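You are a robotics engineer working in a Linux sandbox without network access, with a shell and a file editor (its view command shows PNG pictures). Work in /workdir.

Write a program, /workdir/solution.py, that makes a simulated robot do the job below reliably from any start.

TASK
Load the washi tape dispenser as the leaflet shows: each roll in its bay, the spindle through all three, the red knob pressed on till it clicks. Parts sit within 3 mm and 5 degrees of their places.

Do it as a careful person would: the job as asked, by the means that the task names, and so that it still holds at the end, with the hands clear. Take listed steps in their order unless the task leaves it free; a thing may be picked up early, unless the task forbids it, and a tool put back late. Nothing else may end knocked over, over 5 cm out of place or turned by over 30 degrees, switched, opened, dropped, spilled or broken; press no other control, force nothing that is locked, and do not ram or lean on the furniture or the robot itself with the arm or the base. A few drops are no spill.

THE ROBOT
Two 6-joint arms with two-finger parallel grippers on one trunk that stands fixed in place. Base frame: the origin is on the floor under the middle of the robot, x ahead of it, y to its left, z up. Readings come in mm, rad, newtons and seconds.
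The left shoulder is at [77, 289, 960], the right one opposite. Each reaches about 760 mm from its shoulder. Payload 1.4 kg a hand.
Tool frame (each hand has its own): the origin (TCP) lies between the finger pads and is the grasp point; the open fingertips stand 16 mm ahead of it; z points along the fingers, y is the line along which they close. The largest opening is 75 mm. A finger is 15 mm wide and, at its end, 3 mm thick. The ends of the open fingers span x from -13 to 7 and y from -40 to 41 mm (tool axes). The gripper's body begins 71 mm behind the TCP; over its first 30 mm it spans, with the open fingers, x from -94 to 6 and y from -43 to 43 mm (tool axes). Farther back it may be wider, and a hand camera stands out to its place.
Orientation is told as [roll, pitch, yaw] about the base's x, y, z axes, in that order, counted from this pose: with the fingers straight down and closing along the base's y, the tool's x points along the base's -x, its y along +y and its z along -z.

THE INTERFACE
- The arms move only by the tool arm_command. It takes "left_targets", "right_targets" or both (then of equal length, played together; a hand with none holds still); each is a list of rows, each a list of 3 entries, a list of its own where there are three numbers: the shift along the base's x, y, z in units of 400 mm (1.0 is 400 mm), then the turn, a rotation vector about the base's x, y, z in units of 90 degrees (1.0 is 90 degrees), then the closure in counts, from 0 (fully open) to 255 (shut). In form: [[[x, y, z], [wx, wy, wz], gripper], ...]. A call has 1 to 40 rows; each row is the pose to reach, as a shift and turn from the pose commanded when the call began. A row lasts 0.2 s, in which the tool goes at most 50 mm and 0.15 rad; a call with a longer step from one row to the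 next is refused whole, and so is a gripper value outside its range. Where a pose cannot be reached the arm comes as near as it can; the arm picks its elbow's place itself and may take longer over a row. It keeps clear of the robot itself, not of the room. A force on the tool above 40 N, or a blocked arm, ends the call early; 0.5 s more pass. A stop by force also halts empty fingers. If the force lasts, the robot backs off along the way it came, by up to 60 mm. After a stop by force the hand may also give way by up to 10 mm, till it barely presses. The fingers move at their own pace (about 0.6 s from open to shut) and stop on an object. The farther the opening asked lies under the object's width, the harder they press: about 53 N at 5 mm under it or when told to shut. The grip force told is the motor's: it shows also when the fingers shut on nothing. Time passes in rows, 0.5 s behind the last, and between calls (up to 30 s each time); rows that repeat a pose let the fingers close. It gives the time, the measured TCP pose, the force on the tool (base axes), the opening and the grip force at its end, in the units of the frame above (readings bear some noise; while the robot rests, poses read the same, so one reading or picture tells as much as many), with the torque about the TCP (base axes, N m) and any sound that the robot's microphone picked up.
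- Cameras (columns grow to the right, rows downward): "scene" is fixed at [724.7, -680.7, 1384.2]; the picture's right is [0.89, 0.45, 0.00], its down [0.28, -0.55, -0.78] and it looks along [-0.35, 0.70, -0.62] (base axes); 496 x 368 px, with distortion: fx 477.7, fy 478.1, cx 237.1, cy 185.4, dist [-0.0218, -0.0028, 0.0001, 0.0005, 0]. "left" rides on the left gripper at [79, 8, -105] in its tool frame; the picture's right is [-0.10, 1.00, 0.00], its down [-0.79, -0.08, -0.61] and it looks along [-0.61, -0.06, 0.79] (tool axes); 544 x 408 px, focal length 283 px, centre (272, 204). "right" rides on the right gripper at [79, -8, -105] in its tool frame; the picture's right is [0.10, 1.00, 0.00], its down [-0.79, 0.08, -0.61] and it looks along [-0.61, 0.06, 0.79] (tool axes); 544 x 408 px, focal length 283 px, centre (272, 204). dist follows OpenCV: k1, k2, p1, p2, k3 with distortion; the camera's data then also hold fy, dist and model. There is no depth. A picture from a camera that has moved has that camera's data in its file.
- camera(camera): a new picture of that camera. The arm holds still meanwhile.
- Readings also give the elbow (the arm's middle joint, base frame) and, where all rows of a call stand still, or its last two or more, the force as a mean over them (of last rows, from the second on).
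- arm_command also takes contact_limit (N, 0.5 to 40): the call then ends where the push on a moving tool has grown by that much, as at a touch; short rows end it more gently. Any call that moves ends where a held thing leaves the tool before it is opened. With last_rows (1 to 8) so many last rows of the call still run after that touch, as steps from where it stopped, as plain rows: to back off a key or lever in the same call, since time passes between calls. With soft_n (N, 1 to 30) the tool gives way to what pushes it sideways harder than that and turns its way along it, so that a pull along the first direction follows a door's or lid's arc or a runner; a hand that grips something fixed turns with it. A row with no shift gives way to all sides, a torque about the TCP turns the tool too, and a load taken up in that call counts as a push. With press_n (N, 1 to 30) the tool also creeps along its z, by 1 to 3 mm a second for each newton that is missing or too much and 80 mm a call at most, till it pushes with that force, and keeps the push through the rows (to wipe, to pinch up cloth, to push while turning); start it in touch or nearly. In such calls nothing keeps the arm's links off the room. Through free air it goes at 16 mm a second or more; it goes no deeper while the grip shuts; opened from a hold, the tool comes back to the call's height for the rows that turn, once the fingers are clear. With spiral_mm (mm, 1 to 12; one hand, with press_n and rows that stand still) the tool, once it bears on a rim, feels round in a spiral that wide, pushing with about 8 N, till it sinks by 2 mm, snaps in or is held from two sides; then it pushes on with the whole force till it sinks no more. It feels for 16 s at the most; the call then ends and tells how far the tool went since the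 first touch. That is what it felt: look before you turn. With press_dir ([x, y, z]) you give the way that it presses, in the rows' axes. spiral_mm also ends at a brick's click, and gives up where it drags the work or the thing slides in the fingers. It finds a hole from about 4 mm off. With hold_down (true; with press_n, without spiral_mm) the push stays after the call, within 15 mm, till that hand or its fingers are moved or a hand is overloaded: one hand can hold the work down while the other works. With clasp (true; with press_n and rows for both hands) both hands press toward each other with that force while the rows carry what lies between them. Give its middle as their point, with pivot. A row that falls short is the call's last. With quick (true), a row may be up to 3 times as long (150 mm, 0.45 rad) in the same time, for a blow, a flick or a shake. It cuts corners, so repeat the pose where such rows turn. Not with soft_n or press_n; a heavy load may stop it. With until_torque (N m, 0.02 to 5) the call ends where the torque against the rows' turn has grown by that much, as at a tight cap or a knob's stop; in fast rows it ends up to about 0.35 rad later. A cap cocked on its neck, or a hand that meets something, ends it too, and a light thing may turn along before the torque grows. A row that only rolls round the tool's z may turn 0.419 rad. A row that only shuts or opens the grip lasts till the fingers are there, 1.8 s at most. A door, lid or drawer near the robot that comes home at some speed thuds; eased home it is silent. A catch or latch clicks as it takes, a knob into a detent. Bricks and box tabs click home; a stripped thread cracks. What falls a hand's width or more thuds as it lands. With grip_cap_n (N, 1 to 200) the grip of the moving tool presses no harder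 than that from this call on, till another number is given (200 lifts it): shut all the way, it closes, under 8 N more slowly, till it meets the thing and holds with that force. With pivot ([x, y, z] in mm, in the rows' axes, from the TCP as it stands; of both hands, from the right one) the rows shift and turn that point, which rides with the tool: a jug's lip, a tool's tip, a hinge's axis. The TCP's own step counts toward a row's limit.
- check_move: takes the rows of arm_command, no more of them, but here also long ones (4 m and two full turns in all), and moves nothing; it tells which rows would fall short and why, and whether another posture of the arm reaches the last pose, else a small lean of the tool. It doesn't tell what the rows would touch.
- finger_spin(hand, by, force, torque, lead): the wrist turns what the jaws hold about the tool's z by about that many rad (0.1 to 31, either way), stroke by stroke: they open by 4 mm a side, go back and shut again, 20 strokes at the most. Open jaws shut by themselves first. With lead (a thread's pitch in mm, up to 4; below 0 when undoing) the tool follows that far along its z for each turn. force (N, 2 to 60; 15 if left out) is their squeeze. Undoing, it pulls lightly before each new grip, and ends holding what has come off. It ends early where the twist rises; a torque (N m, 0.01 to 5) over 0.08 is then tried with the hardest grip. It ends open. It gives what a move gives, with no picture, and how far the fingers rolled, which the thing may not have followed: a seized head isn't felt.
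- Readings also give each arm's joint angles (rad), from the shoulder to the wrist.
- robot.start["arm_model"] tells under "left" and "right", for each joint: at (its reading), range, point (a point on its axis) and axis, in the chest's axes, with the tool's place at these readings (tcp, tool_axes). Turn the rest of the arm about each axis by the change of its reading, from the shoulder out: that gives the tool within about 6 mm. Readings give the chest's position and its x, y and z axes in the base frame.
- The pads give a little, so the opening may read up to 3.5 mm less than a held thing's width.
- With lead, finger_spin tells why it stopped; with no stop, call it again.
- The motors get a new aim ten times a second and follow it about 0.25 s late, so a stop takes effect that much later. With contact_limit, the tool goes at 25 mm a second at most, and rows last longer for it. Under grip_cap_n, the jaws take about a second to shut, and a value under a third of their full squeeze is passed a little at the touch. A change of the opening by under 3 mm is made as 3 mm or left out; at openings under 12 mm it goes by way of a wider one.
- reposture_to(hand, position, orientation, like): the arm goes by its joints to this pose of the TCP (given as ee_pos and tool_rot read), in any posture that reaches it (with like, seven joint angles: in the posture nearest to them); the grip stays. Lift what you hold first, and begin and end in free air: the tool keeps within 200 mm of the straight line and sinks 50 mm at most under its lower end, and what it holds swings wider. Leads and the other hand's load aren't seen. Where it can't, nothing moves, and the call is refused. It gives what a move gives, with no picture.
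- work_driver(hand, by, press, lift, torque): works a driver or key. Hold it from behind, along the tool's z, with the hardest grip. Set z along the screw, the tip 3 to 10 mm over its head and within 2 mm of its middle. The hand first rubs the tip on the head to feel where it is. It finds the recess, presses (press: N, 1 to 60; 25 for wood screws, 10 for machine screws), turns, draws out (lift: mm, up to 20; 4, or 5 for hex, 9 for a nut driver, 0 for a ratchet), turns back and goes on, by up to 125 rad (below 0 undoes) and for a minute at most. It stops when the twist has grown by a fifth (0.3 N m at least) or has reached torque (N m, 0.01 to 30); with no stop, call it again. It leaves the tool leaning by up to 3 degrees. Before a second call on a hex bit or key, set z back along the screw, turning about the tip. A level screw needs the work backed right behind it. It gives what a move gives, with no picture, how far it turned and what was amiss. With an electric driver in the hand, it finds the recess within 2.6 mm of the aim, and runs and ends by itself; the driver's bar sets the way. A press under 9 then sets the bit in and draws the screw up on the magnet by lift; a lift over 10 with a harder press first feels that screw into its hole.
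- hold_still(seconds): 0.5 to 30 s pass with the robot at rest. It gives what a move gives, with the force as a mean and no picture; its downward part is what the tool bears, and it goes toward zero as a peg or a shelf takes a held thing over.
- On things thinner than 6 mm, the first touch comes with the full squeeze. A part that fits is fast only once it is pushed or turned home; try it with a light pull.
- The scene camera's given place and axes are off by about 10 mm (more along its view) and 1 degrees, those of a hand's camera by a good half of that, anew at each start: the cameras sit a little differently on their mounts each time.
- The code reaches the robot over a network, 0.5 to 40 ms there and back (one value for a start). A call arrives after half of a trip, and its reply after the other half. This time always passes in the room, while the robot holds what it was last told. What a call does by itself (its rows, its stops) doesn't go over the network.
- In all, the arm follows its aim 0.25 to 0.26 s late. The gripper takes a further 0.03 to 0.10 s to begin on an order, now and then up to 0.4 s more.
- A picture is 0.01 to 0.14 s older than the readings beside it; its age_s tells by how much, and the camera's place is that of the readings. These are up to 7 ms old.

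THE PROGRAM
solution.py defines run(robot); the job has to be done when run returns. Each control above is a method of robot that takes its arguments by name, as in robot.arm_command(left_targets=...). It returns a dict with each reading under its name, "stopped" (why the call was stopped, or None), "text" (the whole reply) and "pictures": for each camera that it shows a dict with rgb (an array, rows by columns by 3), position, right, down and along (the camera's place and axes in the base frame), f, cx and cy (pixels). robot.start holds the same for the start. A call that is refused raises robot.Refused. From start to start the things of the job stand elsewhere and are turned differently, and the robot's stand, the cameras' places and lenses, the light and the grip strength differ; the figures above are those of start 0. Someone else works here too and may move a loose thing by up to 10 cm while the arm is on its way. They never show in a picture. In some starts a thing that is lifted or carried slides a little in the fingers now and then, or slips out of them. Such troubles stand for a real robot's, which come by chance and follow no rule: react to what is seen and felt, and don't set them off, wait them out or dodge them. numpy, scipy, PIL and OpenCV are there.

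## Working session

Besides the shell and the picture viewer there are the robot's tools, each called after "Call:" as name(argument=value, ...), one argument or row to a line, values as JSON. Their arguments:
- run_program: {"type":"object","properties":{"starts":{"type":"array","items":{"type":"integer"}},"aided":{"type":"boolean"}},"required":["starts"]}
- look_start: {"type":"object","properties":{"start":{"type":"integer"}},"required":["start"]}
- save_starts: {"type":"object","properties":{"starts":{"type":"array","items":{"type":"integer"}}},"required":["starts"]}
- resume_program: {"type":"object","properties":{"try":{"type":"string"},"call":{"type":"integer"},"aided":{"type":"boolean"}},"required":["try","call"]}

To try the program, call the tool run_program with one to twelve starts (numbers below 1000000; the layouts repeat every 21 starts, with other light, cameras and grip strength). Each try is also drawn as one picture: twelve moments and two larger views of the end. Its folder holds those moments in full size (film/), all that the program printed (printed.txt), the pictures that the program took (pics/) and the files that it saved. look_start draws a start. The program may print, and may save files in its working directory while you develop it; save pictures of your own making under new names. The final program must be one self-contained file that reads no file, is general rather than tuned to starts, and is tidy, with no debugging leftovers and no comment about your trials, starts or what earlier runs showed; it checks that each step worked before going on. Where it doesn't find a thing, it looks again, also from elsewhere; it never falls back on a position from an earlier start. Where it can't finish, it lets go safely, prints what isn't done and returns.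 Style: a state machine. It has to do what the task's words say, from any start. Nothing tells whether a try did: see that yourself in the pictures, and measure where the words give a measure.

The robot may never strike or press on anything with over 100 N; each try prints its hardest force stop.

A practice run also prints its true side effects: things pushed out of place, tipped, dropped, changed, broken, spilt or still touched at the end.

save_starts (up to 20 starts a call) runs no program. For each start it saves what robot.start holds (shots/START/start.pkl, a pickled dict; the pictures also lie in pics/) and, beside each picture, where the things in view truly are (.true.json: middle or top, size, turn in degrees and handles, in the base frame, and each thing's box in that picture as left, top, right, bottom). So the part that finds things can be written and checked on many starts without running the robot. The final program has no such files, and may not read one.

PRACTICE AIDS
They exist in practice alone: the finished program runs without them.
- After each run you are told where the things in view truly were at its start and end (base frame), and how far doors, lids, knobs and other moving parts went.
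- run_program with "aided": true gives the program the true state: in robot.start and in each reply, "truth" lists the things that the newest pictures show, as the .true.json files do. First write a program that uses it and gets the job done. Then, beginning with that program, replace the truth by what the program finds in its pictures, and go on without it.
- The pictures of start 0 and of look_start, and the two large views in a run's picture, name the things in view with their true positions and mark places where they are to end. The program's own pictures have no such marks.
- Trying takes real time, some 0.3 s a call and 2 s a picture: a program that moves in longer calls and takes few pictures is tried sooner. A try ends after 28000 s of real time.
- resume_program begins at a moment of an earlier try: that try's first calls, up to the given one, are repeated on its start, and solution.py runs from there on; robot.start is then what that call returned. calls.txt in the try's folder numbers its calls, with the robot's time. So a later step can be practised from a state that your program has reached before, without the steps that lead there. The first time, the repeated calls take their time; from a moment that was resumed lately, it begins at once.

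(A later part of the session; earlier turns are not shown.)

```bash
cd /workdir; cat src/c_solid.py src/d_view.py src/e_world.py
```

```text
# ---------------------------------------------------------------- shapes

class Solid:
    """Convex pieces, with points along their edges to match against pictures."""

    def __init__(self):
        self.corners, self.planes = [], []
        self.edges = np.zeros((0, 14))      # point, tangent, normals of both faces, sharpness, weight
        self.faces = np.zeros((0, 6))       # point, normal

    def add(self, corners, weight=1.0, step=2.5):
        corners = np.asarray(corners, float)
        hull = ConvexHull(corners)
        self.corners.append(corners)
        self.planes.append(np.unique(hull.equations.round(4), axis=0))
        normals, rows = hull.equations[:, :3], []
        for (i, k), j in np.ndenumerate(hull.neighbors):
            bend = normals[i] @ normals[j]
            if weight and j > i and bend < 0.99999:
                a, b = corners[np.delete(hull.simplices[i], k)]
                length = np.linalg.norm(b - a)
                n = int(length / step) + 1
                rows += [[*(a + (b - a) * (t + 0.5) / n), *(b - a) / length, *normals[i], *normals[j],
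                          bend < 0.6, weight * length / n] for t in range(n)]
        self.edges = np.vstack([self.edges, *rows])
        triangles, dice = corners[hull.simplices], np.random.default_rng(0)
        areas = np.linalg.norm(np.cross(triangles[:, 1] - triangles[:, 0], triangles[:, 2] - triangles[:, 0]), axis=1)
        picks = dice.choice(len(areas), int(weight * min(hull.area / 25, 250)), p=areas / areas.sum())
        points = (dice.dirichlet([1, 1, 1], len(picks))[..., None] * triangles[picks]).sum(1)
        self.faces = np.vstack([self.faces, np.c_[points, normals[picks]]])
        return self

    def block(self, x, y, z, weight=1.0):
        return self.add([(a, b, c) for a in x for b in y for c in z], weight)

    def prism(self, x, outline, weight=1.0):
        return self.add([(a, b, c) for a in x for b, c in outline], weight)

    def lathe(self, profile, weight=1.0):
        return self.add([(x, *p) for x, r in profile for p in circle(r, 32)], weight)

    def ring(self, x, facing, radius, centre=(0, 0), weight=1.0):
        """A circle drawn on a face that looks along x."""
        n = int(2.5 * radius)
        rows = [[x, *(centre + radius * p), 0, -p[1], p[0], facing, 0, 0, facing, 0, 0, 1, weight * 2.5]
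                for p in circle(1, n)]
        self.edges = np.vstack([self.edges, rows])
        return self

    def hides(self, eye, points, margin=-0.15):
        """Which points lie in or behind the solid, seen from the eye."""
        hidden = np.zeros(len(points), bool)
        for planes in self.planes:
            rate = (points - eye) @ planes[:, :3].T + 1e-9
            t = (margin - planes[:, :3] @ eye - planes[:, 3]) / rate
            hidden |= np.where(rate > 0, t, 1).min(1).clip(max=1) > np.where(rate < 0, t, 0).max(1).clip(min=0)
        return hidden

    def distance(self, points):
        """Distance of the points from the solid, never too high; negative inside."""
        corners = np.vstack(self.corners)
        out = np.maximum(corners.min(0) - points, points - corners.max(0)).max(-1)
        near = out < 70
        out[near] = np.min([(points[near] @ p[:, :3].T + p[:, 3]).max(1) for p in self.planes], 0)
        return out

    def skin(self, eye):
        """Points on the faces that the eye sees."""
        points = self.faces[((eye - self.faces[:, :3]) * self.faces[:, 3:]).sum(1) > 0, :3]
        return points[~self.hides(eye, points)]

    def visible(self, eye):
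        """The edges that the eye sees. Those that merge with the outline at a grazing angle weigh less."""
        e, rays = self.edges.copy(), eye - self.edges[:, :3]
        low, high = np.sort([(rays * e[:, k:k + 3]).sum(1) for k in (6, 9)], 0) / np.linalg.norm(rays, axis=1)
        e[:, 13] *= np.where(low > 0, e[:, 12] * (5 * low).clip(max=1), high > 0)
        e = e[e[:, 13] > 0]
        return e[~self.hides(eye, e[:, :3])]


# The stand's frame lies on the table under its middle; x runs along the spindle from the knob's
# side to the head's side, and the cutter is at -y. A part's x is its axis; the knob's points to its mouth.
AXIS = np.array([9.0, 43.0])
INNER, OUTER = 38.5, 50.5                   # faces of the uprights
ROLL_RADIUS = 24.0
ROLLS = {"teal": (21.0, -27.0), "pink": (16.0, -2.5), "yellow": (26.0, 24.5)}   # width, middle of the bay
KNOB_RADIUS, KNOB_LENGTH = 14.0, 18.0
HEAD_RADIUS, HEAD_LENGTH, SHAFT_RADIUS, SHAFT_LENGTH, PIN_RADIUS, PIN_LENGTH = 14.0, 16.0, 7.0, 103.5, 4.5, 10.5
REST_HEIGHT = 24.0


def stand_solid():
    base = [(66, 47.4, 5.6), (64.6, 48.8, 5.6), (66, 47.4, 13.8), (64.6, 48.8, 13.8), (64.6, 47.4, 15.2)]
    s = Solid().add([(i * x, j * y, z) for x, y, z in base for i in (-1, 1) for j in (-1, 1)])
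    s.block((-50.4, 50.4), (-46, -36), (31.3, 33.9))
    arch = AXIS + np.vstack([[(y, z) for y in (-27.8, 27.8) for z in (-27.8, -26)], circle(21, 18, 0.24, np.pi - 0.24)])
    for k in (-1, 1):
        s.prism((k * INNER, k * OUTER), arch).block((k * 39, k * 50), (-44.7, -37.3), (15.2, 31.3))
        s.ring(k * INNER, -k, 7.3, AXIS, 0.5).ring(k * OUTER, k, 7.3, AXIS, 0.5)
        s.prism((-INNER - 1, INNER + 1), AXIS + [(0, -31), (k * 25, -31), (k * 25, -14.5), (k * 21, -14.5)], 0.5)
    for x in (-13.5, 8.5):
        s.add([(x + dx, AXIS[0] + dy, z) for dy in (-23.2, 23.2)
               for dx, z in ((-2, 13), (2, 13), (-2, 28), (2, 28), (0, 32))], 0.5)
    return s


def roll_solid(width, cores=(16.8, 15.0)):
    s = Solid().lathe([(-width / 2, ROLL_RADIUS), (width / 2, ROLL_RADIUS)])
    for k in (-1, 1):
        for radius in cores:
            s.ring(k * width / 2, k, radius, weight=0.7)
    return s


def knob_solid(c=1.6, d=0.8):
    r, x = KNOB_RADIUS, KNOB_LENGTH / 2
    return Solid().lathe([(-x, r - c), (c - x, r), (x - d, r), (x, r - d)]).ring(x, 1, 5.5)


def spindle_solid():
    """Its origin is the middle of the head, and x points to the pin."""
    x, r = HEAD_LENGTH / 2, HEAD_RADIUS
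    end = x + SHAFT_LENGTH
    s = Solid().lathe([(-x, r - 1.5), (1.5 - x, r), (x - 1.5, r), (x, r - 1.5)], 2)
    s.lathe([(x - 1, SHAFT_RADIUS), (end - 2.2, SHAFT_RADIUS), (end, SHAFT_RADIUS - 2.2)])
    return s.lathe([(end - 1, PIN_RADIUS), (end + PIN_LENGTH - 1, PIN_RADIUS), (end + PIN_LENGTH, PIN_RADIUS - 1)])


# A finger in the tool frame, from the tip up: front corner (x, z), back corner (x, z), thickness.
FINGER = [((7, 16), (-6, 15), 2.5), ((7, -12), (-28, -11), 7), ((7, -28), (-40, -27), 13.5),
          ((7, -53), (-52, -43), 25), ((7, -62), (-52, -62), 25)]


@cache
def hand_solid(width, with_camera=True):
    s, half = Solid(), width / 2
    for k in (-1, 1):
        for piece in (FINGER[:2], FINGER[1:3], FINGER[2:]):
            s.add([(x, k * (half + y), z) for *ends, thick in piece for x, z in ends for y in (0, thick)], 0)
    s.block((-95, 7), (-half - 35, half + 35), (-72, -61), 0).block((-94, 7), (-43, 43), (-101, -71), 0)
    if with_camera:
        s.block((67, 101), (-16, 16), (-129, -95), 0)
        s.add([(x, y, z + dz) for x, z in ((-12, -140), (70, -120)) for y in (-9, 9) for dz in (-8, 8)], 0)
    return s.block((-76, -12), (-32, 32), (-200, -101), 0)


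LIMBS = [Solid().prism(x, circle(42, 8), 0) for x in ((-40, 250), (-35, 92))]     # forearm and wrist


# The outline of the right hand's open fingers as its camera sees it: x, y from the pad, z.
FINGER_OUTLINES = [
    (1, [(-41.3, 23.9, -61.9), (7, 24.2, -61.7), (6.1, 25.1, -53.2), (6.4, 19.9, -41.6), (7.1, 13.4, -28.3),
         (7.2, 6.5, -12.1), (8.3, 1.1, 13.2), (4.8, 0.1, 16.9), (-6.3, -0.3, 14.8), (-28.4, 0.2, -11.4),
         (-52.3, 1, -42.9)]),
    (-1, [(4.1, 34.6, -73.2), (3.4, 34.9, -63), (6.9, 31.8, -63.3), (6.9, 13.7, -63.3)]),
    (-1, [(-40.8, -1, -34.7), (-27.3, -0.8, -11.7), (-4.8, -0.1, 15.3), (7.2, 0, 13.8), (6.5, -3, 15.5),
          (6.4, -7.6, -10.7), (7, -13, -24.9), (6.1, -24, -49.2), (4.6, -25.1, -67), (-52.8, -34.8, -60.8)]),
    (0, [(-0.8, 19.9, -69.8), (-0.6, -3.1, -69.8)])]


def finger_outline(side, width):
    """Points on the outline of the fingers, and its direction there."""
    points, tangents = [], []
    for moves, corners in FINGER_OUTLINES:
        corners = (np.array(corners) + [0, moves * width / 2, 0]) * [1, -side, 1]
        for a, b in zip(corners[:-1], corners[1:]):
            n = int(np.linalg.norm(b - a) / 2.5) + 1
            points += [a + (b - a) * (t + 0.5) / n for t in range(n)]
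            tangents += [-side * unit(b - a)] * n
    return np.array(points), np.array(tangents)


# ---------------------------------------------------------------- pictures

def picture_pose(picture):
    U, _, V = np.linalg.svd(np.array([picture["right"], picture["down"], picture["along"]]).T)
    return pose(U @ V, picture["position"])


# Ranges of hue, saturation and brightness, with the table taken as white.
COLOURS = {"stand": [(8, 34), (0.22, 1), (0, 0.65)], "teal": [(150, 195), (0.15, 1), (0.1, 9)],
           "pink": [(-35, 5), (0.13, 0.42), (0.35, 9)], "yellow": [(39, 68), (0.36, 1), (0.3, 9)],
           "spindle": [(26, 44), (0.2, 0.52), (0.55, 9)], "knob": [(-8, 14), (0.42, 1), (0.2, 9)],
           "table": [(-99, 399), (-1, 0.13), (0.35, 9)]}
CELL = 4.0
GRID = np.moveaxis(np.mgrid[140:860:CELL, -520:520:CELL], 0, -1)    # the ground within reach


class View:
    """One picture of a hand's camera. Poses handed to it are in the camera's frame."""

    def __init__(self, picture, arm, arms=()):
        self.arm, self.width = arm, arm.width
        self.q = arm.motor_joints(picture_pose(picture) @ inv(arm.given_mount))
        self.postures = [(a, self.q if a is arm else a.q, a.width) for a in arms]
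        self.f = np.array([picture["f"], picture.get("fy", picture["f"])])
        self.centre = np.array([picture["cx"], picture["cy"]]) - 0.5
        self.image = cv2.GaussianBlur(np.asarray(picture["rgb"], np.float32), (0, 0), 0.6)
        self.size = np.array(self.image.shape[1::-1])
        self.cache = {}

    def camera(self, error=None):
        return self.arm.tool(self.q, error) @ self.arm.mount

    def project(self, points):
        return points[..., :2] / np.maximum(points[..., 2:], 1) * self.f + self.centre

    def inside(self, uv, margin=3):
        return ((uv > margin) & (uv < self.size - 1 - margin)).all(-1)

    def sample(self, image, uv):
        return cv2.remap(image, np.asarray(uv, np.float32), None, cv2.INTER_LINEAR, borderMode=cv2.BORDER_REPLICATE)

    def normals(self, points, tangents):
        """Pixels of edge points, the edges' normals there and the pixels to a millimetre along them."""
        uv = self.project(points)
        t = self.project(points + tangents) - uv
        scale = np.linalg.norm(t, axis=-1) + 1e-9
        return uv, t[..., ::-1] * [-1, 1] / scale[..., None], scale

    def sees(self, points, others):
        seen = (points[:, 2] > 25) & self.inside(self.project(points))
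        for other, place, margin in others:
            back = inv(place)
            seen[seen] = ~other.hides(back[:3, 3], apply(back, points[seen]), margin)
        return seen

    def outline(self, solid, M, others):
        """The solid's edge points that are in sight, with pixels, normals and length in pixels."""
        edges = solid.visible(inv(M)[:3, 3])
        points = apply(M, edges[:, :3])
        seen = self.sees(points, others)
        edges = edges[seen]
        uv, normals, scale = self.normals(points[seen], edges[:, 3:6] @ M[:3, :3].T)
        return edges[:, :3], uv, normals, edges[:, 13] * scale

    def silhouette(self, solid, M):
        mask = np.zeros(self.image.shape[:2], np.uint8)
        for corners in solid.corners:
            points = apply(M, corners)
            if points[:, 2].max() > 20:
                uv = self.project(np.c_[points[:, :2], points[:, 2].clip(min=5)]).clip(-2e4, 2e4)
                cv2.fillConvexPoly(mask, cv2.convexHull((uv * 8).astype(np.int32)), 1, shift=3)
        return mask

    def colour(self, name):
        """How much each pixel has the colour of this thing."""
        if "hsv" not in self.cache:
            soft = cv2.GaussianBlur(self.image, (0, 0), 0.7)
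            glare = ((soft[..., :1] - 235) / 15).clip(0, 1)
            hsv = cv2.cvtColor(np.float32(soft / self.arm.white), cv2.COLOR_RGB2HSV)
            hsv[..., 0] = (hsv[..., 0] + 60) % 360 - 60
            self.cache["hsv"] = hsv, glare
        if name not in self.cache:
            (hsv, glare), (low, high) = self.cache["hsv"], np.float32(COLOURS[name]).T
            if name != "table":             # glare pales a colour and turns it toward yellow
                low, high = low * (1 - glare * np.float32([0, 0.4, 0])), high + glare * np.float32([25, 0, 0])
            depth = np.minimum(hsv - low, high - hsv) / np.float32([5, 0.06, 0.12])
            self.cache[name] = (depth.min(2) + 0.5).clip(0, 1)
        return self.cache[name]

    def unclear(self):
        """How much each pixel is too bright or too dark to tell its colour."""
        hsv, glare = self.cache["hsv"]
        return np.maximum(glare[..., 0], (3 - 10 * hsv[..., 2]).clip(0, 1))

    def clear_of(self, others):
        mask = sum(self.silhouette(solid, M) for solid, M, _ in others)
        return np.float32(cv2.dilate(mask, np.ones((5, 5))) == 0)

    def at(self, image, points):
        """The image's values where these points of the room are seen, and zero outside it."""
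        uv = self.project(apply(inv(self.camera()), points))
        return cv2.remap(image, np.float32(uv), None, cv2.INTER_LINEAR)

    def from_above(self, image, height):
        return self.at(image, np.dstack([GRID, np.full(GRID.shape[:2], height)]))

    def steps(self, uv, normals, reach, rising=False):
        """Places and strengths of the steps of colour along each normal."""
        offsets = np.arange(-reach - 1, reach + 1.1, 0.5)
        grid = uv[:, None] + offsets[:, None] * normals[:, None]
        along = normals[:, None, ::-1] * [1, -1]
        colours = sum(self.sample(self.image, grid + k * along) for k in (-1.2, 0, 1.2)) / 3
        change = colours[:, 2:] - colours[:, :-2]
        size = change.mean(2).clip(min=0) * 1.7 if rising else np.linalg.norm(change, axis=2)
        a, b, c = size[:, :-2], size[:, 1:-1], size[:, 2:]
        peak = (b > a) & (b >= c)
        k = b / (3 + 0.05 * colours[:, 2:-2].mean(2))
        places = offsets[2:-2] + peak * 0.25 * (a - c) / np.minimum(a - 2 * b + c, -1e-6)
        return places, peak * k * k / (1 + k * k) * (0.5 + k.clip(max=6) / 12)

    def pull(self, M, points, uv, normals, length, steps, blur):
        """Least squares terms that draw the points of a thing at M to the steps, and how well they agree."""
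        places, strength = steps
        seen = apply(M, points)
        miss = places - ((self.project(seen) - uv) * normals).sum(1)[:, None]
        near = strength * np.exp(-0.5 * (miss / blur) ** 2)
        total = near.sum(1)
        weight = total / (total + 0.25) * length / 5 / (blur ** 2 + 0.1)
        n = normals * self.f
        g = np.c_[n, -(n * seen[:, :2]).sum(1) / seen[:, 2]] / seen[:, 2:] @ M[:3, :3]
        J = np.c_[g, np.cross(points, g)]
        return (J.T @ (J * weight[:, None]), J.T @ (weight * (near * miss).sum(1) / (total + 1e-9)),
                near.max(1) @ length / length.sum())

    def fit(self, solid, M, expected, spread, others, blurs):
        """Fit a solid's edges to the picture from pose M on; `spread` is the covariance of `expected`."""
        prior = np.linalg.inv(spread)
        for blur in blurs:
            points, uv, normals, length = self.outline(solid, M, others)
            if length.sum() < 20:
                return None
            steps = self.steps(uv, normals, int(2.5 * blur + 1.5))
            for _ in range(4):
                H, g, _ = self.pull(M, points, uv, normals, length, steps, blur)
                M = M @ twist(np.linalg.solve(H + prior, g + prior @ untwist(inv(M) @ expected)))
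        return (M, *self.pull(M, points, uv, normals, length, steps, 0.8))

    def patch(self, thing, M, others):
        """Pixels of points on the thing's faces that are in sight."""
        points = apply(M, thing.solid.skin(inv(M)[:3, 3]))
        return self.project(points[self.sees(points, others)])

    def slide(self, thing, M, others, reach):
        """Slide a thing across the picture to where its edges and its colour meet the picture's best."""
        if "directions" not in self.cache:
            soft = cv2.GaussianBlur(self.image, (0, 0), 1.0)
            gx, gy = (cv2.Sobel(soft, -1, k, 1 - k) / (16 + 0.24 * soft.mean(2, keepdims=True)) for k in (1, 0))
            maps = [((gx * float(c) + gy * float(s)) ** 2).sum(2) for c, s in circle(1, 16)[:8]]
            maps = [cv2.GaussianBlur(m / (1 + m), (0, 0), 1.3) for m in maps]
            self.cache["directions"] = [np.pad(m - 0.7 * o, 60) for m, o in zip(maps, maps[4:] + maps[:4])]
        _, uv, normals, length = self.outline(thing.solid, M, others)
        patch, reach = self.patch(thing, M, others), int(min(reach, 60))
        if length.sum() < 20 or len(patch) < 5:
            return 0, M

        def window(image, pixel):
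            x, y = np.round(pixel).astype(int) + 60
            return image[y - reach:y + reach + 1, x - reach:x + reach + 1]
        ways = np.round(np.arctan2(normals[:, 1], normals[:, 0]) * 8 / np.pi).astype(int) % 8
        some, colour = range(0, len(uv), len(uv) // 200 + 1), np.pad(self.colour(thing.name), 60)
        total = sum(length[i] * window(self.cache["directions"][ways[i]], uv[i]) for i in some) / (length[some].sum() + 20)
        total *= 0.1 + np.mean([window(colour, p) for p in patch[::len(patch) // 60 + 1]], 0)
        best = np.array(np.unravel_index(total.argmax(), total.shape))[::-1] - reach
        a, b = (unit([*(uv.mean(0) + d - self.centre) / self.f, 1]) for d in (0, best))
        return total.max(), pose(rot(np.cross(a, b))) @ M


def locate_camera(arm, views):
    """Find where the camera sits on the hand from the outline of the open fingers."""
    view, given = views[0], inv(arm.given_mount)
    points, tangents = finger_outline(arm.side, view.width)
    light = cv2.GaussianBlur(np.mean([np.log(v.image.mean(2) + 10) for v in views], 0), (0, 0), 2.5)
    grid = np.mgrid[-20:21:2, -20:21:2, -20:21:2].reshape(3, -1).T
    uv, normals, _ = view.normals(apply(given, points) + grid[:, None], tangents @ given[:3, :3].T)
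    rise = (view.sample(light, uv + 4 * normals) - view.sample(light, uv - 4 * normals)).clip(-0.6, 0.6)
    M = shift(*grid[(rise * view.inside(uv)).mean(1).argmax()]) @ given
    prior = np.diag([0, 0, 0, 1, 1, 1]) * 10 / (0.6 * DEG) ** 2
    for blur in (4, 3, 2, 1.5, 1, 0.7, 0.7):
        uv, normals, scale = view.normals(apply(M, points), tangents @ M[:3, :3].T)
        terms = [v.pull(M, points, uv, normals, 2.5 * scale * view.inside(uv) / len(views),
                        v.steps(uv, normals, int(3 * blur + 1), rising=True), blur) for v in views]
        H, g, agreement = (sum(t) for t in zip(*terms))
        M = M @ twist(np.linalg.solve(H + prior, g + prior @ untwist(inv(M) @ given)))
    arm.mount = inv(M)
    return agreement / len(views)


# ---------------------------------------------------------------- what is where

FLAT = pose(about(1, np.pi / 2))            # a part lying with its x downward
HALF_TURN = pose(about(2, np.pi))


class Thing:
    def __init__(self, name, solid, slot):
        self.name, self.solid, self.slot = name, solid, slot
        self.parent = None                  # the table, an arm or the stand
        self.origin = None                  # pose in the parent's frame; None while it is not found
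        self.handled = False
        self.lost = None                    # the place over which it was last known to be


class Estimate:
    """Kalman filter over the errors of both arms, the table's height and the poses of the things."""

    ARM_SPREAD = np.r_[np.array([0.7, 0.7, 0.7, 2.5, 2, 3]) * DEG, 15, 8, 8, [0.6 * DEG] * 3]
    TIP_SPREAD = np.array([3.5, 8, 3.0])                    # of the fingertips' place as the arms stand at first
    PLAY = np.r_[[1.1] * 3, [0.4 * DEG] * 3]                # the part of an arm's error that changes as it moves
    TABLE = 36

    def __init__(self, arms):
        self.arms = list(arms)
        solids = {"stand": stand_solid(), **{name: roll_solid(ROLLS[name][0]) for name in ROLLS},
                  "spindle": spindle_solid(), "knob": knob_solid()}
        self.things = {n: Thing(n, s, np.arange(6) + 37 + 6 * i) for i, (n, s) in enumerate(solids.items())}
        self.stand = self.things["stand"]
        self.x = np.zeros(37 + 6 * len(solids))
        self.x[self.TABLE] = 740
        self.P = np.diag(np.r_[np.tile(np.r_[self.ARM_SPREAD, self.PLAY], 2), 15, np.ones(6 * len(solids))] ** 2)
        self.slots = {arm: np.arange(18) + 18 * i for i, arm in enumerate(self.arms)}
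        self.last_q = {arm: arm.q for arm in self.arms}
        for arm, k in self.slots.items():
            J = np.array([(arm.tool(error=e) - arm.tool())[:3, 3] / 1e-6 for e in 1e-6 * np.eye(18)]).T
            P = self.P[np.ix_(k, k)]
            self.P[np.ix_(k, k)] = np.linalg.inv(np.linalg.inv(P) + J.T @ np.diag(self.TIP_SPREAD ** -2) @ J)

    @property
    def table(self):
        return self.x[self.TABLE]

    def save(self):
        return self.x.copy(), self.P.copy(), dict(self.last_q), [(t.parent, t.origin) for t in self.things.values()]

    def restore(self, state):
        self.x, self.P, self.last_q = state[0].copy(), state[1].copy(), dict(state[2])
        for thing, place in zip(self.things.values(), state[3]):
            thing.parent, thing.origin = place
        for arm in self.arms:
            arm.error = self.x[self.slots[arm]]

    def frame(self, parent, x):
        if parent is None:
            return shift(0, 0, x[self.TABLE])
        return parent.tool(error=x[self.slots[parent]]) if isinstance(parent, Arm) else self.pose(parent, x)

    def pose(self, thing, x=None):
        x = self.x if x is None else x
        return self.frame(thing.parent, x) @ thing.origin @ twist(x[thing.slot])

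    def put(self, thing, M, shifts, turns, parent=None):
        """Set a thing's pose anew, with its uncertainty along and about the parent's axes."""
        thing.parent, thing.origin = parent, inv(self.frame(parent, self.x)) @ M
        self.x[thing.slot] = self.P[thing.slot] = self.P[:, thing.slot] = 0
        self.loosen(thing, shifts, turns)

    def lay(self, thing, M, shift_by, turn_by):
        self.put(thing, M, (shift_by, shift_by, 0.15), (0.1 * DEG, 0.1 * DEG, turn_by))

    def doubt(self, thing, shifts, turns):
        R = np.kron(np.eye(2), thing.origin[:3, :3])
        return R.T @ np.diag(np.r_[shifts, turns] ** 2.0) @ R

    def loosen(self, thing, shifts, turns):
        self.P[np.ix_(thing.slot, thing.slot)] += self.doubt(thing, shifts, turns)

    def loosen_arm(self, arm):
        k = self.slots[arm]
        self.P[k, k] += np.r_[0.1 * self.ARM_SPREAD, 1.5 * self.PLAY] ** 2

    def age(self, arm, q):
        """Forget as much of the arm's play as it has moved."""
        keep = np.exp(-np.abs(q - self.last_q[arm]).max() / 0.6 - 0.01)
        k = self.slots[arm][12:]
        self.x[k] *= keep
        self.P[k] *= keep
        self.P[:, k] *= keep
        self.P[k, k] += (1 - keep ** 2) * self.PLAY ** 2
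        self.last_q[arm], arm.error = q, self.x[self.slots[arm]]

    def expect(self, view, thing):
        """The thing's pose in the camera's frame and its derivative by the state."""
        def relative(x):
            return inv(view.camera(x[self.slots[view.arm]])) @ self.pose(thing, x)
        used, link = [self.TABLE, *self.slots[view.arm]], thing
        while isinstance(link, Thing):
            used, link = used + [*link.slot], link.parent
        M, J = relative(self.x), np.zeros((6, len(self.x)))
        for i in {*used, *self.slots.get(link, [])}:
            D = inv(M) @ relative(self.x + 1e-6 * (np.arange(len(self.x)) == i))
            J[:, i] = np.array([*D[:3, 3], D[2, 1], D[0, 2], D[1, 0]]) / 1e-6
        return M, J

    def innovation(self, thing, expected, J, fit):
        """Gain terms of a fit, and how surprising it is."""
        M, H, g = fit[:3]
        ray = np.r_[inv(M)[:3, 3] * 0.005, 0, 0, 0]
        spin = 0.2 * DEG if thing is self.stand else 3.0
        floor = np.diag(np.r_[[np.linalg.norm(ray) / 5] * 3, spin, 0.2 * DEG, 0.2 * DEG] ** 2) + np.outer(ray, ray)
        residual = g + H @ untwist(inv(expected) @ M)
        soften = np.linalg.inv(np.eye(6) + H @ (J @ self.P @ J.T + floor))
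        miss = np.linalg.solve(H + 1e-3 * np.diag([1, 1, 1, 300, 300, 300]), residual)
        return soften @ H, soften @ residual, miss @ soften @ H @ miss

    def update(self, thing, expected, J, fit):
        H, g, _ = self.innovation(thing, expected, J, fit)
        K = self.P @ J.T
        self.x += K @ g
        self.P -= K @ H @ K.T
        self.P = (self.P + self.P.T) / 2
        for other in self.things.values():
            if other.origin is not None:
                other.origin = other.origin @ twist(self.x[other.slot])
                self.x[other.slot] = 0
        for arm in self.arms:
            arm.error = self.x[self.slots[arm]]
```

```bash
cd /workdir; cat src/f_scene.py
```

```text
def resting_poses(name):
    """The ways in which a thing can lie on the table, at the origin; the usual one comes first."""
    def turned(count, M, full=2):
        return list(pose(about(2, np.arange(count) * full * np.pi / count)) @ M)
    if name == "stand":
        return [turned(24, np.eye(4))]
    if name == "spindle":
        middle = shift(-SHAFT_LENGTH / 2, 0, 0)
        lean = pose(about(1, (HEAD_RADIUS - SHAFT_RADIUS) / SHAFT_LENGTH))
        return [turned(36, shift(0, 0, REST_HEIGHT) @ middle), turned(24, middle @ shift(0, 0, HEAD_RADIUS) @ lean)]
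    if name == "knob":
        up = shift(0, 0, KNOB_LENGTH / 2)
        return [[up @ FLAT], [up @ inv(FLAT)], turned(12, shift(0, 0, KNOB_RADIUS))]
    return [[shift(0, 0, ROLLS[name][0] / 2) @ FLAT], turned(6, shift(0, 0, ROLL_RADIUS), 1)]


def slanted_poses(name):
    """Poses for a part that has fallen onto something, with its axis in all likely directions."""
    count, low, high = {"spindle": (150, -0.55, 0.55), "knob": (60, -1, 1)}.get(name, (50, 0, 1))
    turns = about(2, 2.39996 * np.arange(count)) @ about(1, np.arcsin(np.linspace(low, high, count)))
    return pose(turns) @ shift(-SHAFT_LENGTH / 2 * (name == "spindle"), 0, 0)


def seats(name):
    """Where a part belongs, in the stand's frame."""
    if name == "spindle":
        return [shift(OUTER + HEAD_LENGTH / 2, *AXIS) @ HALF_TURN]
    if name == "knob":
        return [shift(OUTER - SHAFT_LENGTH - KNOB_LENGTH / 2, *AXIS)]
    return [shift(ROLLS[name][1], *AXIS) @ turn for turn in (np.eye(4), HALF_TURN)]


def distance_from(cells):
    """Negative inside."""
    outside, inside = (cv2.distanceTransform(np.uint8(c), cv2.DIST_L2, 5).clip(max=250) for c in (~cells, cells))
    return CELL * (outside - inside)


def look_up(cells, points):
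    i, j = (((points[..., k] - GRID[0, 0, k]) / CELL + 0.5).astype(int).clip(0, cells.shape[k] - 1) for k in (0, 1))
    return cells[i, j]


class Scene(Estimate):
    """Finds and follows the things in pictures, and maps the leaflet and the free table."""

    SIZES = {"stand": (120, 120), "spindle": (125, 15), "knob": (30, 30), **dict.fromkeys(ROLLS, (50, 50))}
    LEAN = np.tan(20 * DEG)                 # of the leaflet
    SEEN, SURE = 0.25, 0.42                 # least score of a fit that is expected, and of one that isn't
    NARROW, WIDE = (2.5, 1.7, 1.1, 0.8, 0.8), (4, 3, 2, 1.3, 0.8, 0.8)     # reach of a fit's rounds, in pixels
    FOUND = {"stand": 0.42, "spindle": 0.44, "knob": 0.55, **dict.fromkeys(ROLLS, 0.35)}    # in a search

    def __init__(self, arms):
        super().__init__(arms)
        self.leaflet = None                 # direction away from the robot, and the distance of its foot
        self.inland = np.full(GRID.shape[:2], 999.0)        # distance from the edge of the table
        self.open = np.full(GRID.shape[:2], 999.0)          # distance from things that aren't the job's

    def known(self):
        return [t for t in self.things.values()
                if t.origin is not None and (t.parent is not self.stand or self.stand.origin is not None)]

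    def covers(self, view, thing=None):
        """Everything else that may hide a thing in this view."""
        back, out = inv(view.camera()), []
        for arm, q, width in view.postures:
            margin = 0.3 if thing and thing.parent is arm else 1.2 if arm is view.arm else 2.5
            out.append((hand_solid(round(width), arm is not view.arm), back @ arm.tool(q), margin))
            if arm is not view.arm:
                out += [(solid, back @ M, 0.0) for solid, M in zip(LIMBS, arm.limbs(q))]
        return out + [(t.solid, back @ self.pose(t), 0.0) for t in self.known() if t is not thing]

    def set_white(self, views):
        """The table is the least warm of the bright surfaces below the cameras."""
        for arm in self.arms:
            pixels = []
            for v in (v for v in views if v.arm is arm):
                clear = v.from_above(v.clear_of(self.covers(v)), self.table) > 0.99
                near = (np.abs(GRID - [480, 0]) < [180, 250]).all(-1)
                pixels.append(v.from_above(v.image, self.table)[clear & near])
            pixels = np.vstack(pixels)
            pixels = pixels[(pixels.mean(1) > np.percentile(pixels.mean(1), 30)) & (pixels.max(1) < 250)]
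            order = np.argsort(pixels[:, 2] / pixels[:, 0])
            arm.white = np.median(pixels[order[int(0.75 * len(order)):int(0.95 * len(order))]], 0)

    def match(self, view, thing, start, expected, spread, others, blurs=NARROW):
        """Fit from this start; the score counts edges, colour and nearness to what is expected."""
        fit = view.fit(thing.solid, start, expected, spread + np.diag([1e-2] * 3 + [1e-6] * 3), others, blurs)
        if fit is None:
            return 0, None
        patch = view.patch(thing, fit[0], others)
        colours = np.maximum(view.colour(thing.name), 0.5 * view.unclear())
        colour = view.sample(colours, patch[None]).mean() if len(patch) > 4 else 0
        mask = view.silhouette(thing.solid, fit[0])
        around = cv2.dilate(mask, np.ones((11, 11))) > cv2.dilate(mask, np.ones((3, 3)))
        outside = view.colour(thing.name)[around].mean()
        score = fit[3] - 0.4 * max(0, 0.65 - colour + outside)
        return score - (self.wrong_face(view, fit[0], others) if thing.name == "knob" else 0), fit

    def wrong_face(self, view, M, others):
        """How much the knob's face that is in sight speaks against its pose: only the front has a dark hole."""
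        facing = unit(inv(M)[:3, 3])[0]
        rings = [apply(M, np.c_[np.full(12, np.sign(facing) * KNOB_LENGTH / 2), circle(r, 12)]) for r in (3, 9.5)]
        rings = [view.project(ring[view.sees(ring, others)]) for ring in rings]
        if abs(facing) < 0.4 or min(map(len, rings)) < 6:
            return 0
        middle, rim = (np.median(view.sample(view.image, ring[None])[..., 0]) + 1 for ring in rings)
        return 0.2 * (middle > 0.9 * rim) if facing > 0 else np.clip(1.6 - 2 * middle / rim, 0, 0.7)

    def track(self, view, thing, least=0.3):
        """Refine a thing's pose from a view and tell the score, or None if it should be out of sight."""
        self.age(view.arm, view.q)
        others = self.covers(view, thing)
        expected = inv(view.camera()) @ self.pose(thing)
        length = view.outline(thing.solid, expected, others)[3].sum()
        whole = thing.solid.visible(inv(expected)[:3, 3])[:, 13].sum() * view.f[0] / np.linalg.norm(expected[:3, 3])
        if length < max(40, 0 if thing.name == "spindle" and thing.parent else 0.75 * least * whole):
            return None
        expected, J = self.expect(view, thing)
        nudge = self.nudge(thing)
        spread = J @ self.P @ J.T + self.doubt(thing, *nudge)
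        reach = 2.5 * np.sqrt(np.trace(spread[:3, :3]) / 2) * view.f[0] / np.linalg.norm(expected[:3, 3])
        starts = expected, view.slide(thing, expected, others, min(reach, 40))[1]
        score, fit = max((self.match(view, thing, M, expected, spread, others) for M in starts),
                         key=lambda m: m[0] - 0.002 * min(self.innovation(thing, expected, J, m[1])[2], 50) if m[1] else -1)
        if score < {None: self.SURE + 0.1, view.arm: self.SEEN + 0.08}.get(thing.parent, -9):
            wide = self.cast_about(view, thing, expected, 9 * spread, others)
            if wide[0] > max(self.SURE, score + 0.1):
                score, fit = wide
        if score < self.SEEN:
            return score
        before = self.P.copy()
        for _ in range(6 if score > self.SURE else 2):
            if self.innovation(thing, expected, J, fit)[2] < 20:
                self.update(thing, expected, J, fit)
                return score
            #D say('    loosen',thing.name,view.arm.hand,untwist(inv(expected)@fit[0])*[1,1,1,57,57,57])
            self.loosen(thing, *nudge)
            if thing.parent is not view.arm:
                self.loosen_arm(view.arm)
        self.P = before
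        return 0

    def cast_about(self, view, thing, expected, spread, others):
        """The best fit a little way off what is expected, also nearer or farther."""
        far = np.linalg.norm(expected[:3, 3])
        slid = [view.slide(thing, pose(p=expected[:3, 3] * d / far) @ expected, others, 16 * view.f[0] / far)
                for d in (-16, -8, 0, 8, 16)]
        return max((self.match(view, thing, M, expected, spread, others, self.WIDE)
                    for _, M in sorted(slid, key=lambda s: -s[0])[:2]), key=lambda m: m[0])

    def nudge(self, thing):
        """How far a thing may have slid unnoticed, along and about its parent's axes."""
        if thing.parent is None:
            rise = 2.5 if thing.name == "spindle" else 0.1
            return (3, 3, rise), (0.5 * rise * DEG, 0.5 * rise * DEG, 3 * DEG)
        if thing.parent is self.stand:
            return (1.5, 0.7, 0.7), (0, 1.5 * DEG, 1.5 * DEG)
        return (1.5, 0.5, 1.5), (0.5 * DEG, 3 * DEG, 0.5 * DEG)

    def before_leaflet(self, points):
        away, foot = self.leaflet
        back = np.minimum(self.LEAN * (points[..., 2] - self.table), 165)       # higher up there is a wall
        return (foot + back - points[..., :2] @ away) / np.hypot(1, self.LEAN)

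    def candidates(self, view, thing, fallen):
        """Points over the table where a patch of the thing's colour and size is seen."""
        clear, height = view.clear_of(self.covers(view, thing)), self.table + (fallen or 20)
        patch, table = (view.from_above(view.colour(n) * clear, height) for n in (thing.name, "table"))
        length, width = np.array(self.SIZES[thing.name]) / CELL
        size, n = (length + width) / 2, int(length)
        cells, response = np.moveaxis(np.mgrid[-n:n + 1, -n:n + 1], 0, -1), 0
        for c, s in circle(1, 24)[:1 if length == width else 12]:
            u, v = cells @ [c, s] / length, cells @ [-s, c] / width
            core = (u * u + v * v < 0.3) if length == width else (np.abs(u) < 0.5) & (np.abs(v) < 0.5)
            rim = (cv2.dilate(np.uint8(core), np.ones((9, 9))) > 0) & ~core
            response = np.maximum(response, cv2.filter2D(patch, -1, core / core.sum() - 1.3 * rim / rim.sum()))
        if not fallen:
            response = response * (cv2.GaussianBlur(table, (0, 0), 0.3 * size + 3) / 0.25).clip(max=1)
        response = response * (self.inland > -10)
        peaks = (response == cv2.dilate(response, np.ones((int(size),) * 2))) & (response > 0.08)
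        return [(r, view, spot) for r, spot in zip(response[peaks], GRID[peaks])]

    def suppose(self, thing, M, fallen):
        if fallen:
            self.put(thing, M, [18] * 3, [12 * DEG] * 3)
        else:
            self.lay(thing, M, 20, 12 * DEG)

    def guesses(self, thing, view, spot, fallen):
        """Fits of the thing, in each way that it can lie, at a spot of one view."""
        self.age(view.arm, view.q)
        others, back, place = self.covers(view, thing), inv(view.camera()), shift(*spot, self.table + fallen)
        reach = (0.2 * self.SIZES[thing.name][0] + 8) * view.f[0] / np.linalg.norm((back @ place)[:3, 3])
        for poses in [slanted_poses(thing.name)] if fallen else resting_poses(thing.name):
            slid = [(*view.slide(thing, back @ G, others, reach), G) for G in place @ poses]
            for _, start, guess in sorted(slid, key=lambda s: -s[0])[:min(1 + len(poses) // 8, 6)]:
                self.suppose(thing, guess, fallen)
                expected, J = self.expect(view, thing)
                score, fit = self.match(view, thing, start, expected, J @ self.P @ J.T, others, self.WIDE)
                if score > self.FOUND[thing.name]:
                    seen, k = view.camera() @ fit[0], int(abs(guess[2, 0]) > 0.5)
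                    yaw = np.arctan2(*seen[1::-1, k]) - np.arctan2(*guess[1::-1, k])
                    lying = pose(about(2, yaw) @ guess[:3, :3], [*seen[:2, 3], guess[2, 3]])
                    yield score, seen if fallen else lying, view, fit

    def findings(self, thing, views, near, fallen=0):
        """Scores and states of the filter for poses at which a thing is seen to lie on the table, or
        on something else at about the height `fallen`. `near` may give a point that it can't be far from."""
        before, found = self.save(), []
        spots = [c for view in views for c in self.candidates(view, thing, fallen)]
        spots = sorted((c for c in spots if near is None or np.linalg.norm(c[2] - near) < 140), key=lambda c: -c[0])
        guesses = [g for _, view, spot in spots[:5] for g in self.guesses(thing, view, spot, fallen)]
        guesses.sort(key=lambda g: -g[0])
        self.restore(before)
        tried = []
        for score, M, view, fit in guesses:
            if len(tried) > (7 if fallen else 4) or score < guesses[0][0] - 0.2:
                break
            if any(np.abs((M - N)[:3, [0, 3]] / [0.2, 8]).max() < 1 for N in tried):
                continue
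            tried.append(M)
            self.suppose(thing, M, fallen)
            self.age(view.arm, view.q)
            self.update(thing, *self.expect(view, thing), fit)
            scores = [score] + self.scores(thing, [v for v in views if v is not view], 0.6)
            if fallen:
                self.settle(thing)
                scores = self.scores(thing, views, 0.45)
                doubt = 0.04 + 0.1 * max(0, self.overlap(thing) - 3)
            else:
                doubt = 0.05 * (not thing.handled and abs(M[2, 3] - self.table - resting_poses(thing.name)[0][0][2, 3]) > 4)
            found.append(((np.sum(scores) + 0.2) / (len(scores) + 0.5) - doubt, self.save()))
            #D say('  finding',thing.name,fallen,'%.2f'%found[-1][0],self.pose(thing)[:3,3].round(),self.pose(thing)[:3,0].round(1),np.array(scores)*10)
            self.restore(before)
        return [f for f in found if f[0] > self.FOUND[thing.name]]

    def settle(self, thing):
        """A fallen thing that touches the stand belongs to that."""
        if self.parted(thing, self.stand) < 5:
            self.put(thing, self.pose(thing), [3] * 3, [5 * DEG] * 3, self.stand)

    def parted(self, thing, other):
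        return other.solid.distance(apply(inv(self.pose(other)) @ self.pose(thing), thing.solid.faces[:, :3])).min()

    def overlap(self, thing):
        """How far a thing is supposed to be inside something else, or higher than anything that could bear it."""
        points = apply(self.pose(thing), thing.solid.edges[:, :3])
        bottom = points[:, 2].min() - self.table
        inside = [-self.parted(thing, other) for other in self.known() if other is not thing]
        return max(-bottom, bottom - 70, -10 - self.before_leaflet(points).min(), *inside)

    def findings_in_stand(self, part, views):
        """The same for a part that has come into its seat, or part of the way."""
        before, found = self.save(), []
        for back in {"spindle": range(0, 80, 8), "knob": (0, 5)}.get(part.name, [0]):
            M = self.pose(self.stand) @ seats(part.name)[0] @ shift(-back, 0, 0)
            self.put(part, M, (2, 1, 1), (0, 1.5 * DEG, 1.5 * DEG), self.stand)
            found.append((self.judge(part, views), self.save()))
            self.restore(before)
        return [f for f in found if f[0] > 0.35]

    def find(self, thing, views, near=None, least=0.0):
        """Search these views for a thing. If it isn't found, it stays where it was thought to be."""
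        before, thing.origin = self.save(), None
        found = self.findings(thing, views, near)
        if thing.handled and thing is not self.stand and self.stand.origin is not None:
            found += self.findings_in_stand(thing, views)
            for height in (58, 30):
                if not any(score > self.FOUND[thing.name] + 0.3 for score, _ in found):
                    found += self.findings(thing, views, thing.lost if near is None else near, height)
        score, state = max(found, key=lambda f: f[0], default=(least, None))
        #D say('find',thing.name,'%.2f'%score)
        self.restore(state if score > least else before)
        return score > least

    def find_again(self, thing, views, score):
        """Search round a thing's place, which has this score, for one that is clearly better."""
        return self.find(thing, views, self.middle(thing), score + 0.15)

    def middle(self, thing):
        return apply(self.pose(thing), thing.solid.edges[:, :3]).mean(0)[:2]

    def lose(self, thing):
        thing.lost, thing.origin = self.middle(thing), None

    def scores(self, thing, views, least):
        return [score for score in (self.track(view, thing, least) for view in views) if score is not None]

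    def judge(self, thing, views, unseen=0):
        """Follow a thing through the views and tell how well they bear out its pose."""
        scores = self.scores(thing, views, 0.45)
        #D say('judge',thing.name,np.array(scores)*10)
        return (np.sum(scores) + 0.1) / (len(scores) + 0.5) if scores else unseen

    def find_leaflet(self, views):
        """The leaning plane behind the stand on which the print agrees between the two cameras."""
        prints = []
        for v in views:
            clear, light = v.clear_of(self.covers(v)), np.log(v.image.mean(2) + 20)
            fine, coarse = (cv2.GaussianBlur(light * clear, (0, 0), s) / (cv2.GaussianBlur(clear, (0, 0), s) + 1e-3)
                            for s in (2, 9))
            prints.append((fine - coarse).clip(-0.25, 0.25) * clear)
        middle = self.pose(self.stand)[:2, 3]
        along, height = np.mgrid[-260:261:10, 20:280:10].reshape(2, -1)

        def best(angles, distances):
            scores = []
            for a in angles:
                away = distances[:, None] + height * self.LEAN
                flat = np.stack(np.broadcast_arrays(away, along, self.table + height), -1)
                points = apply(pose(about(2, a), [*middle, 0]), flat)
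                left, right = (sum(v.at(p, points) for v, p in zip(views, prints) if v.arm is arm) for arm in self.arms)
                scores.append((left * right).sum(1))
            i, j = np.unravel_index(np.argmax(scores), np.shape(scores))
            return angles[i], distances[j]
        angle, distance = best(np.arange(-80, 81, 4) * DEG, np.arange(30, 340, 8))
        angle, distance = best(angle + np.arange(-4, 5) * DEG, distance + np.arange(-10, 11, 2))
        away = np.array([np.cos(angle), np.sin(angle)])
        self.leaflet = away, middle @ away + distance

    def map_table(self, views):
        """The table is the plain grey area round the stand; what else stands on it is clutter."""
        grey = seen = 0
        for v in views:
            clear = v.clear_of(self.covers(v))
            soft = cv2.GaussianBlur(np.log(v.image.mean(2) + 20), (0, 0), 1)
            plain = np.hypot(cv2.Sobel(soft, -1, 1, 0), cv2.Sobel(soft, -1, 0, 1)) < 0.4
            grey = grey + v.from_above(v.colour("table") * plain * clear, self.table)
            seen = seen + v.from_above(clear, self.table)
        before = GRID @ self.leaflet[0] < self.leaflet[1]
        free = cv2.morphologyEx(np.uint8((grey > 0.45 * seen + 0.2) & before), cv2.MORPH_OPEN, np.ones((3, 3)))
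        count, labels = cv2.connectedComponents(free)
        near = np.linalg.norm(GRID - self.pose(self.stand)[:2, 3], axis=2) < 250
        sizes = np.bincount(labels[near & (free > 0)], minlength=count)
        cells = cv2.findNonZero(np.uint8(sizes[labels] > 0.15 * sizes.max()))
        top = cv2.fillConvexPoly(np.zeros_like(free), cv2.convexHull(cells), 1)
        self.inland = distance_from(top == 0)
        self.open = distance_from((self.inland > 12) & (grey < 0.4 * seen) & (seen > 0.5))
        self.claim(self.known())

    def claim(self, things):
        """What was seen at the places of these things isn't clutter."""
        ground, clutter = np.dstack([GRID, np.full(GRID.shape[:2], self.table + 20)]), self.open < 0
        for thing in things:
            clutter &= thing.solid.distance(apply(inv(self.pose(thing)), ground)) > 32
        self.open = distance_from(cv2.morphologyEx(np.uint8(clutter), cv2.MORPH_OPEN, np.ones((3, 3))) > 0)
```

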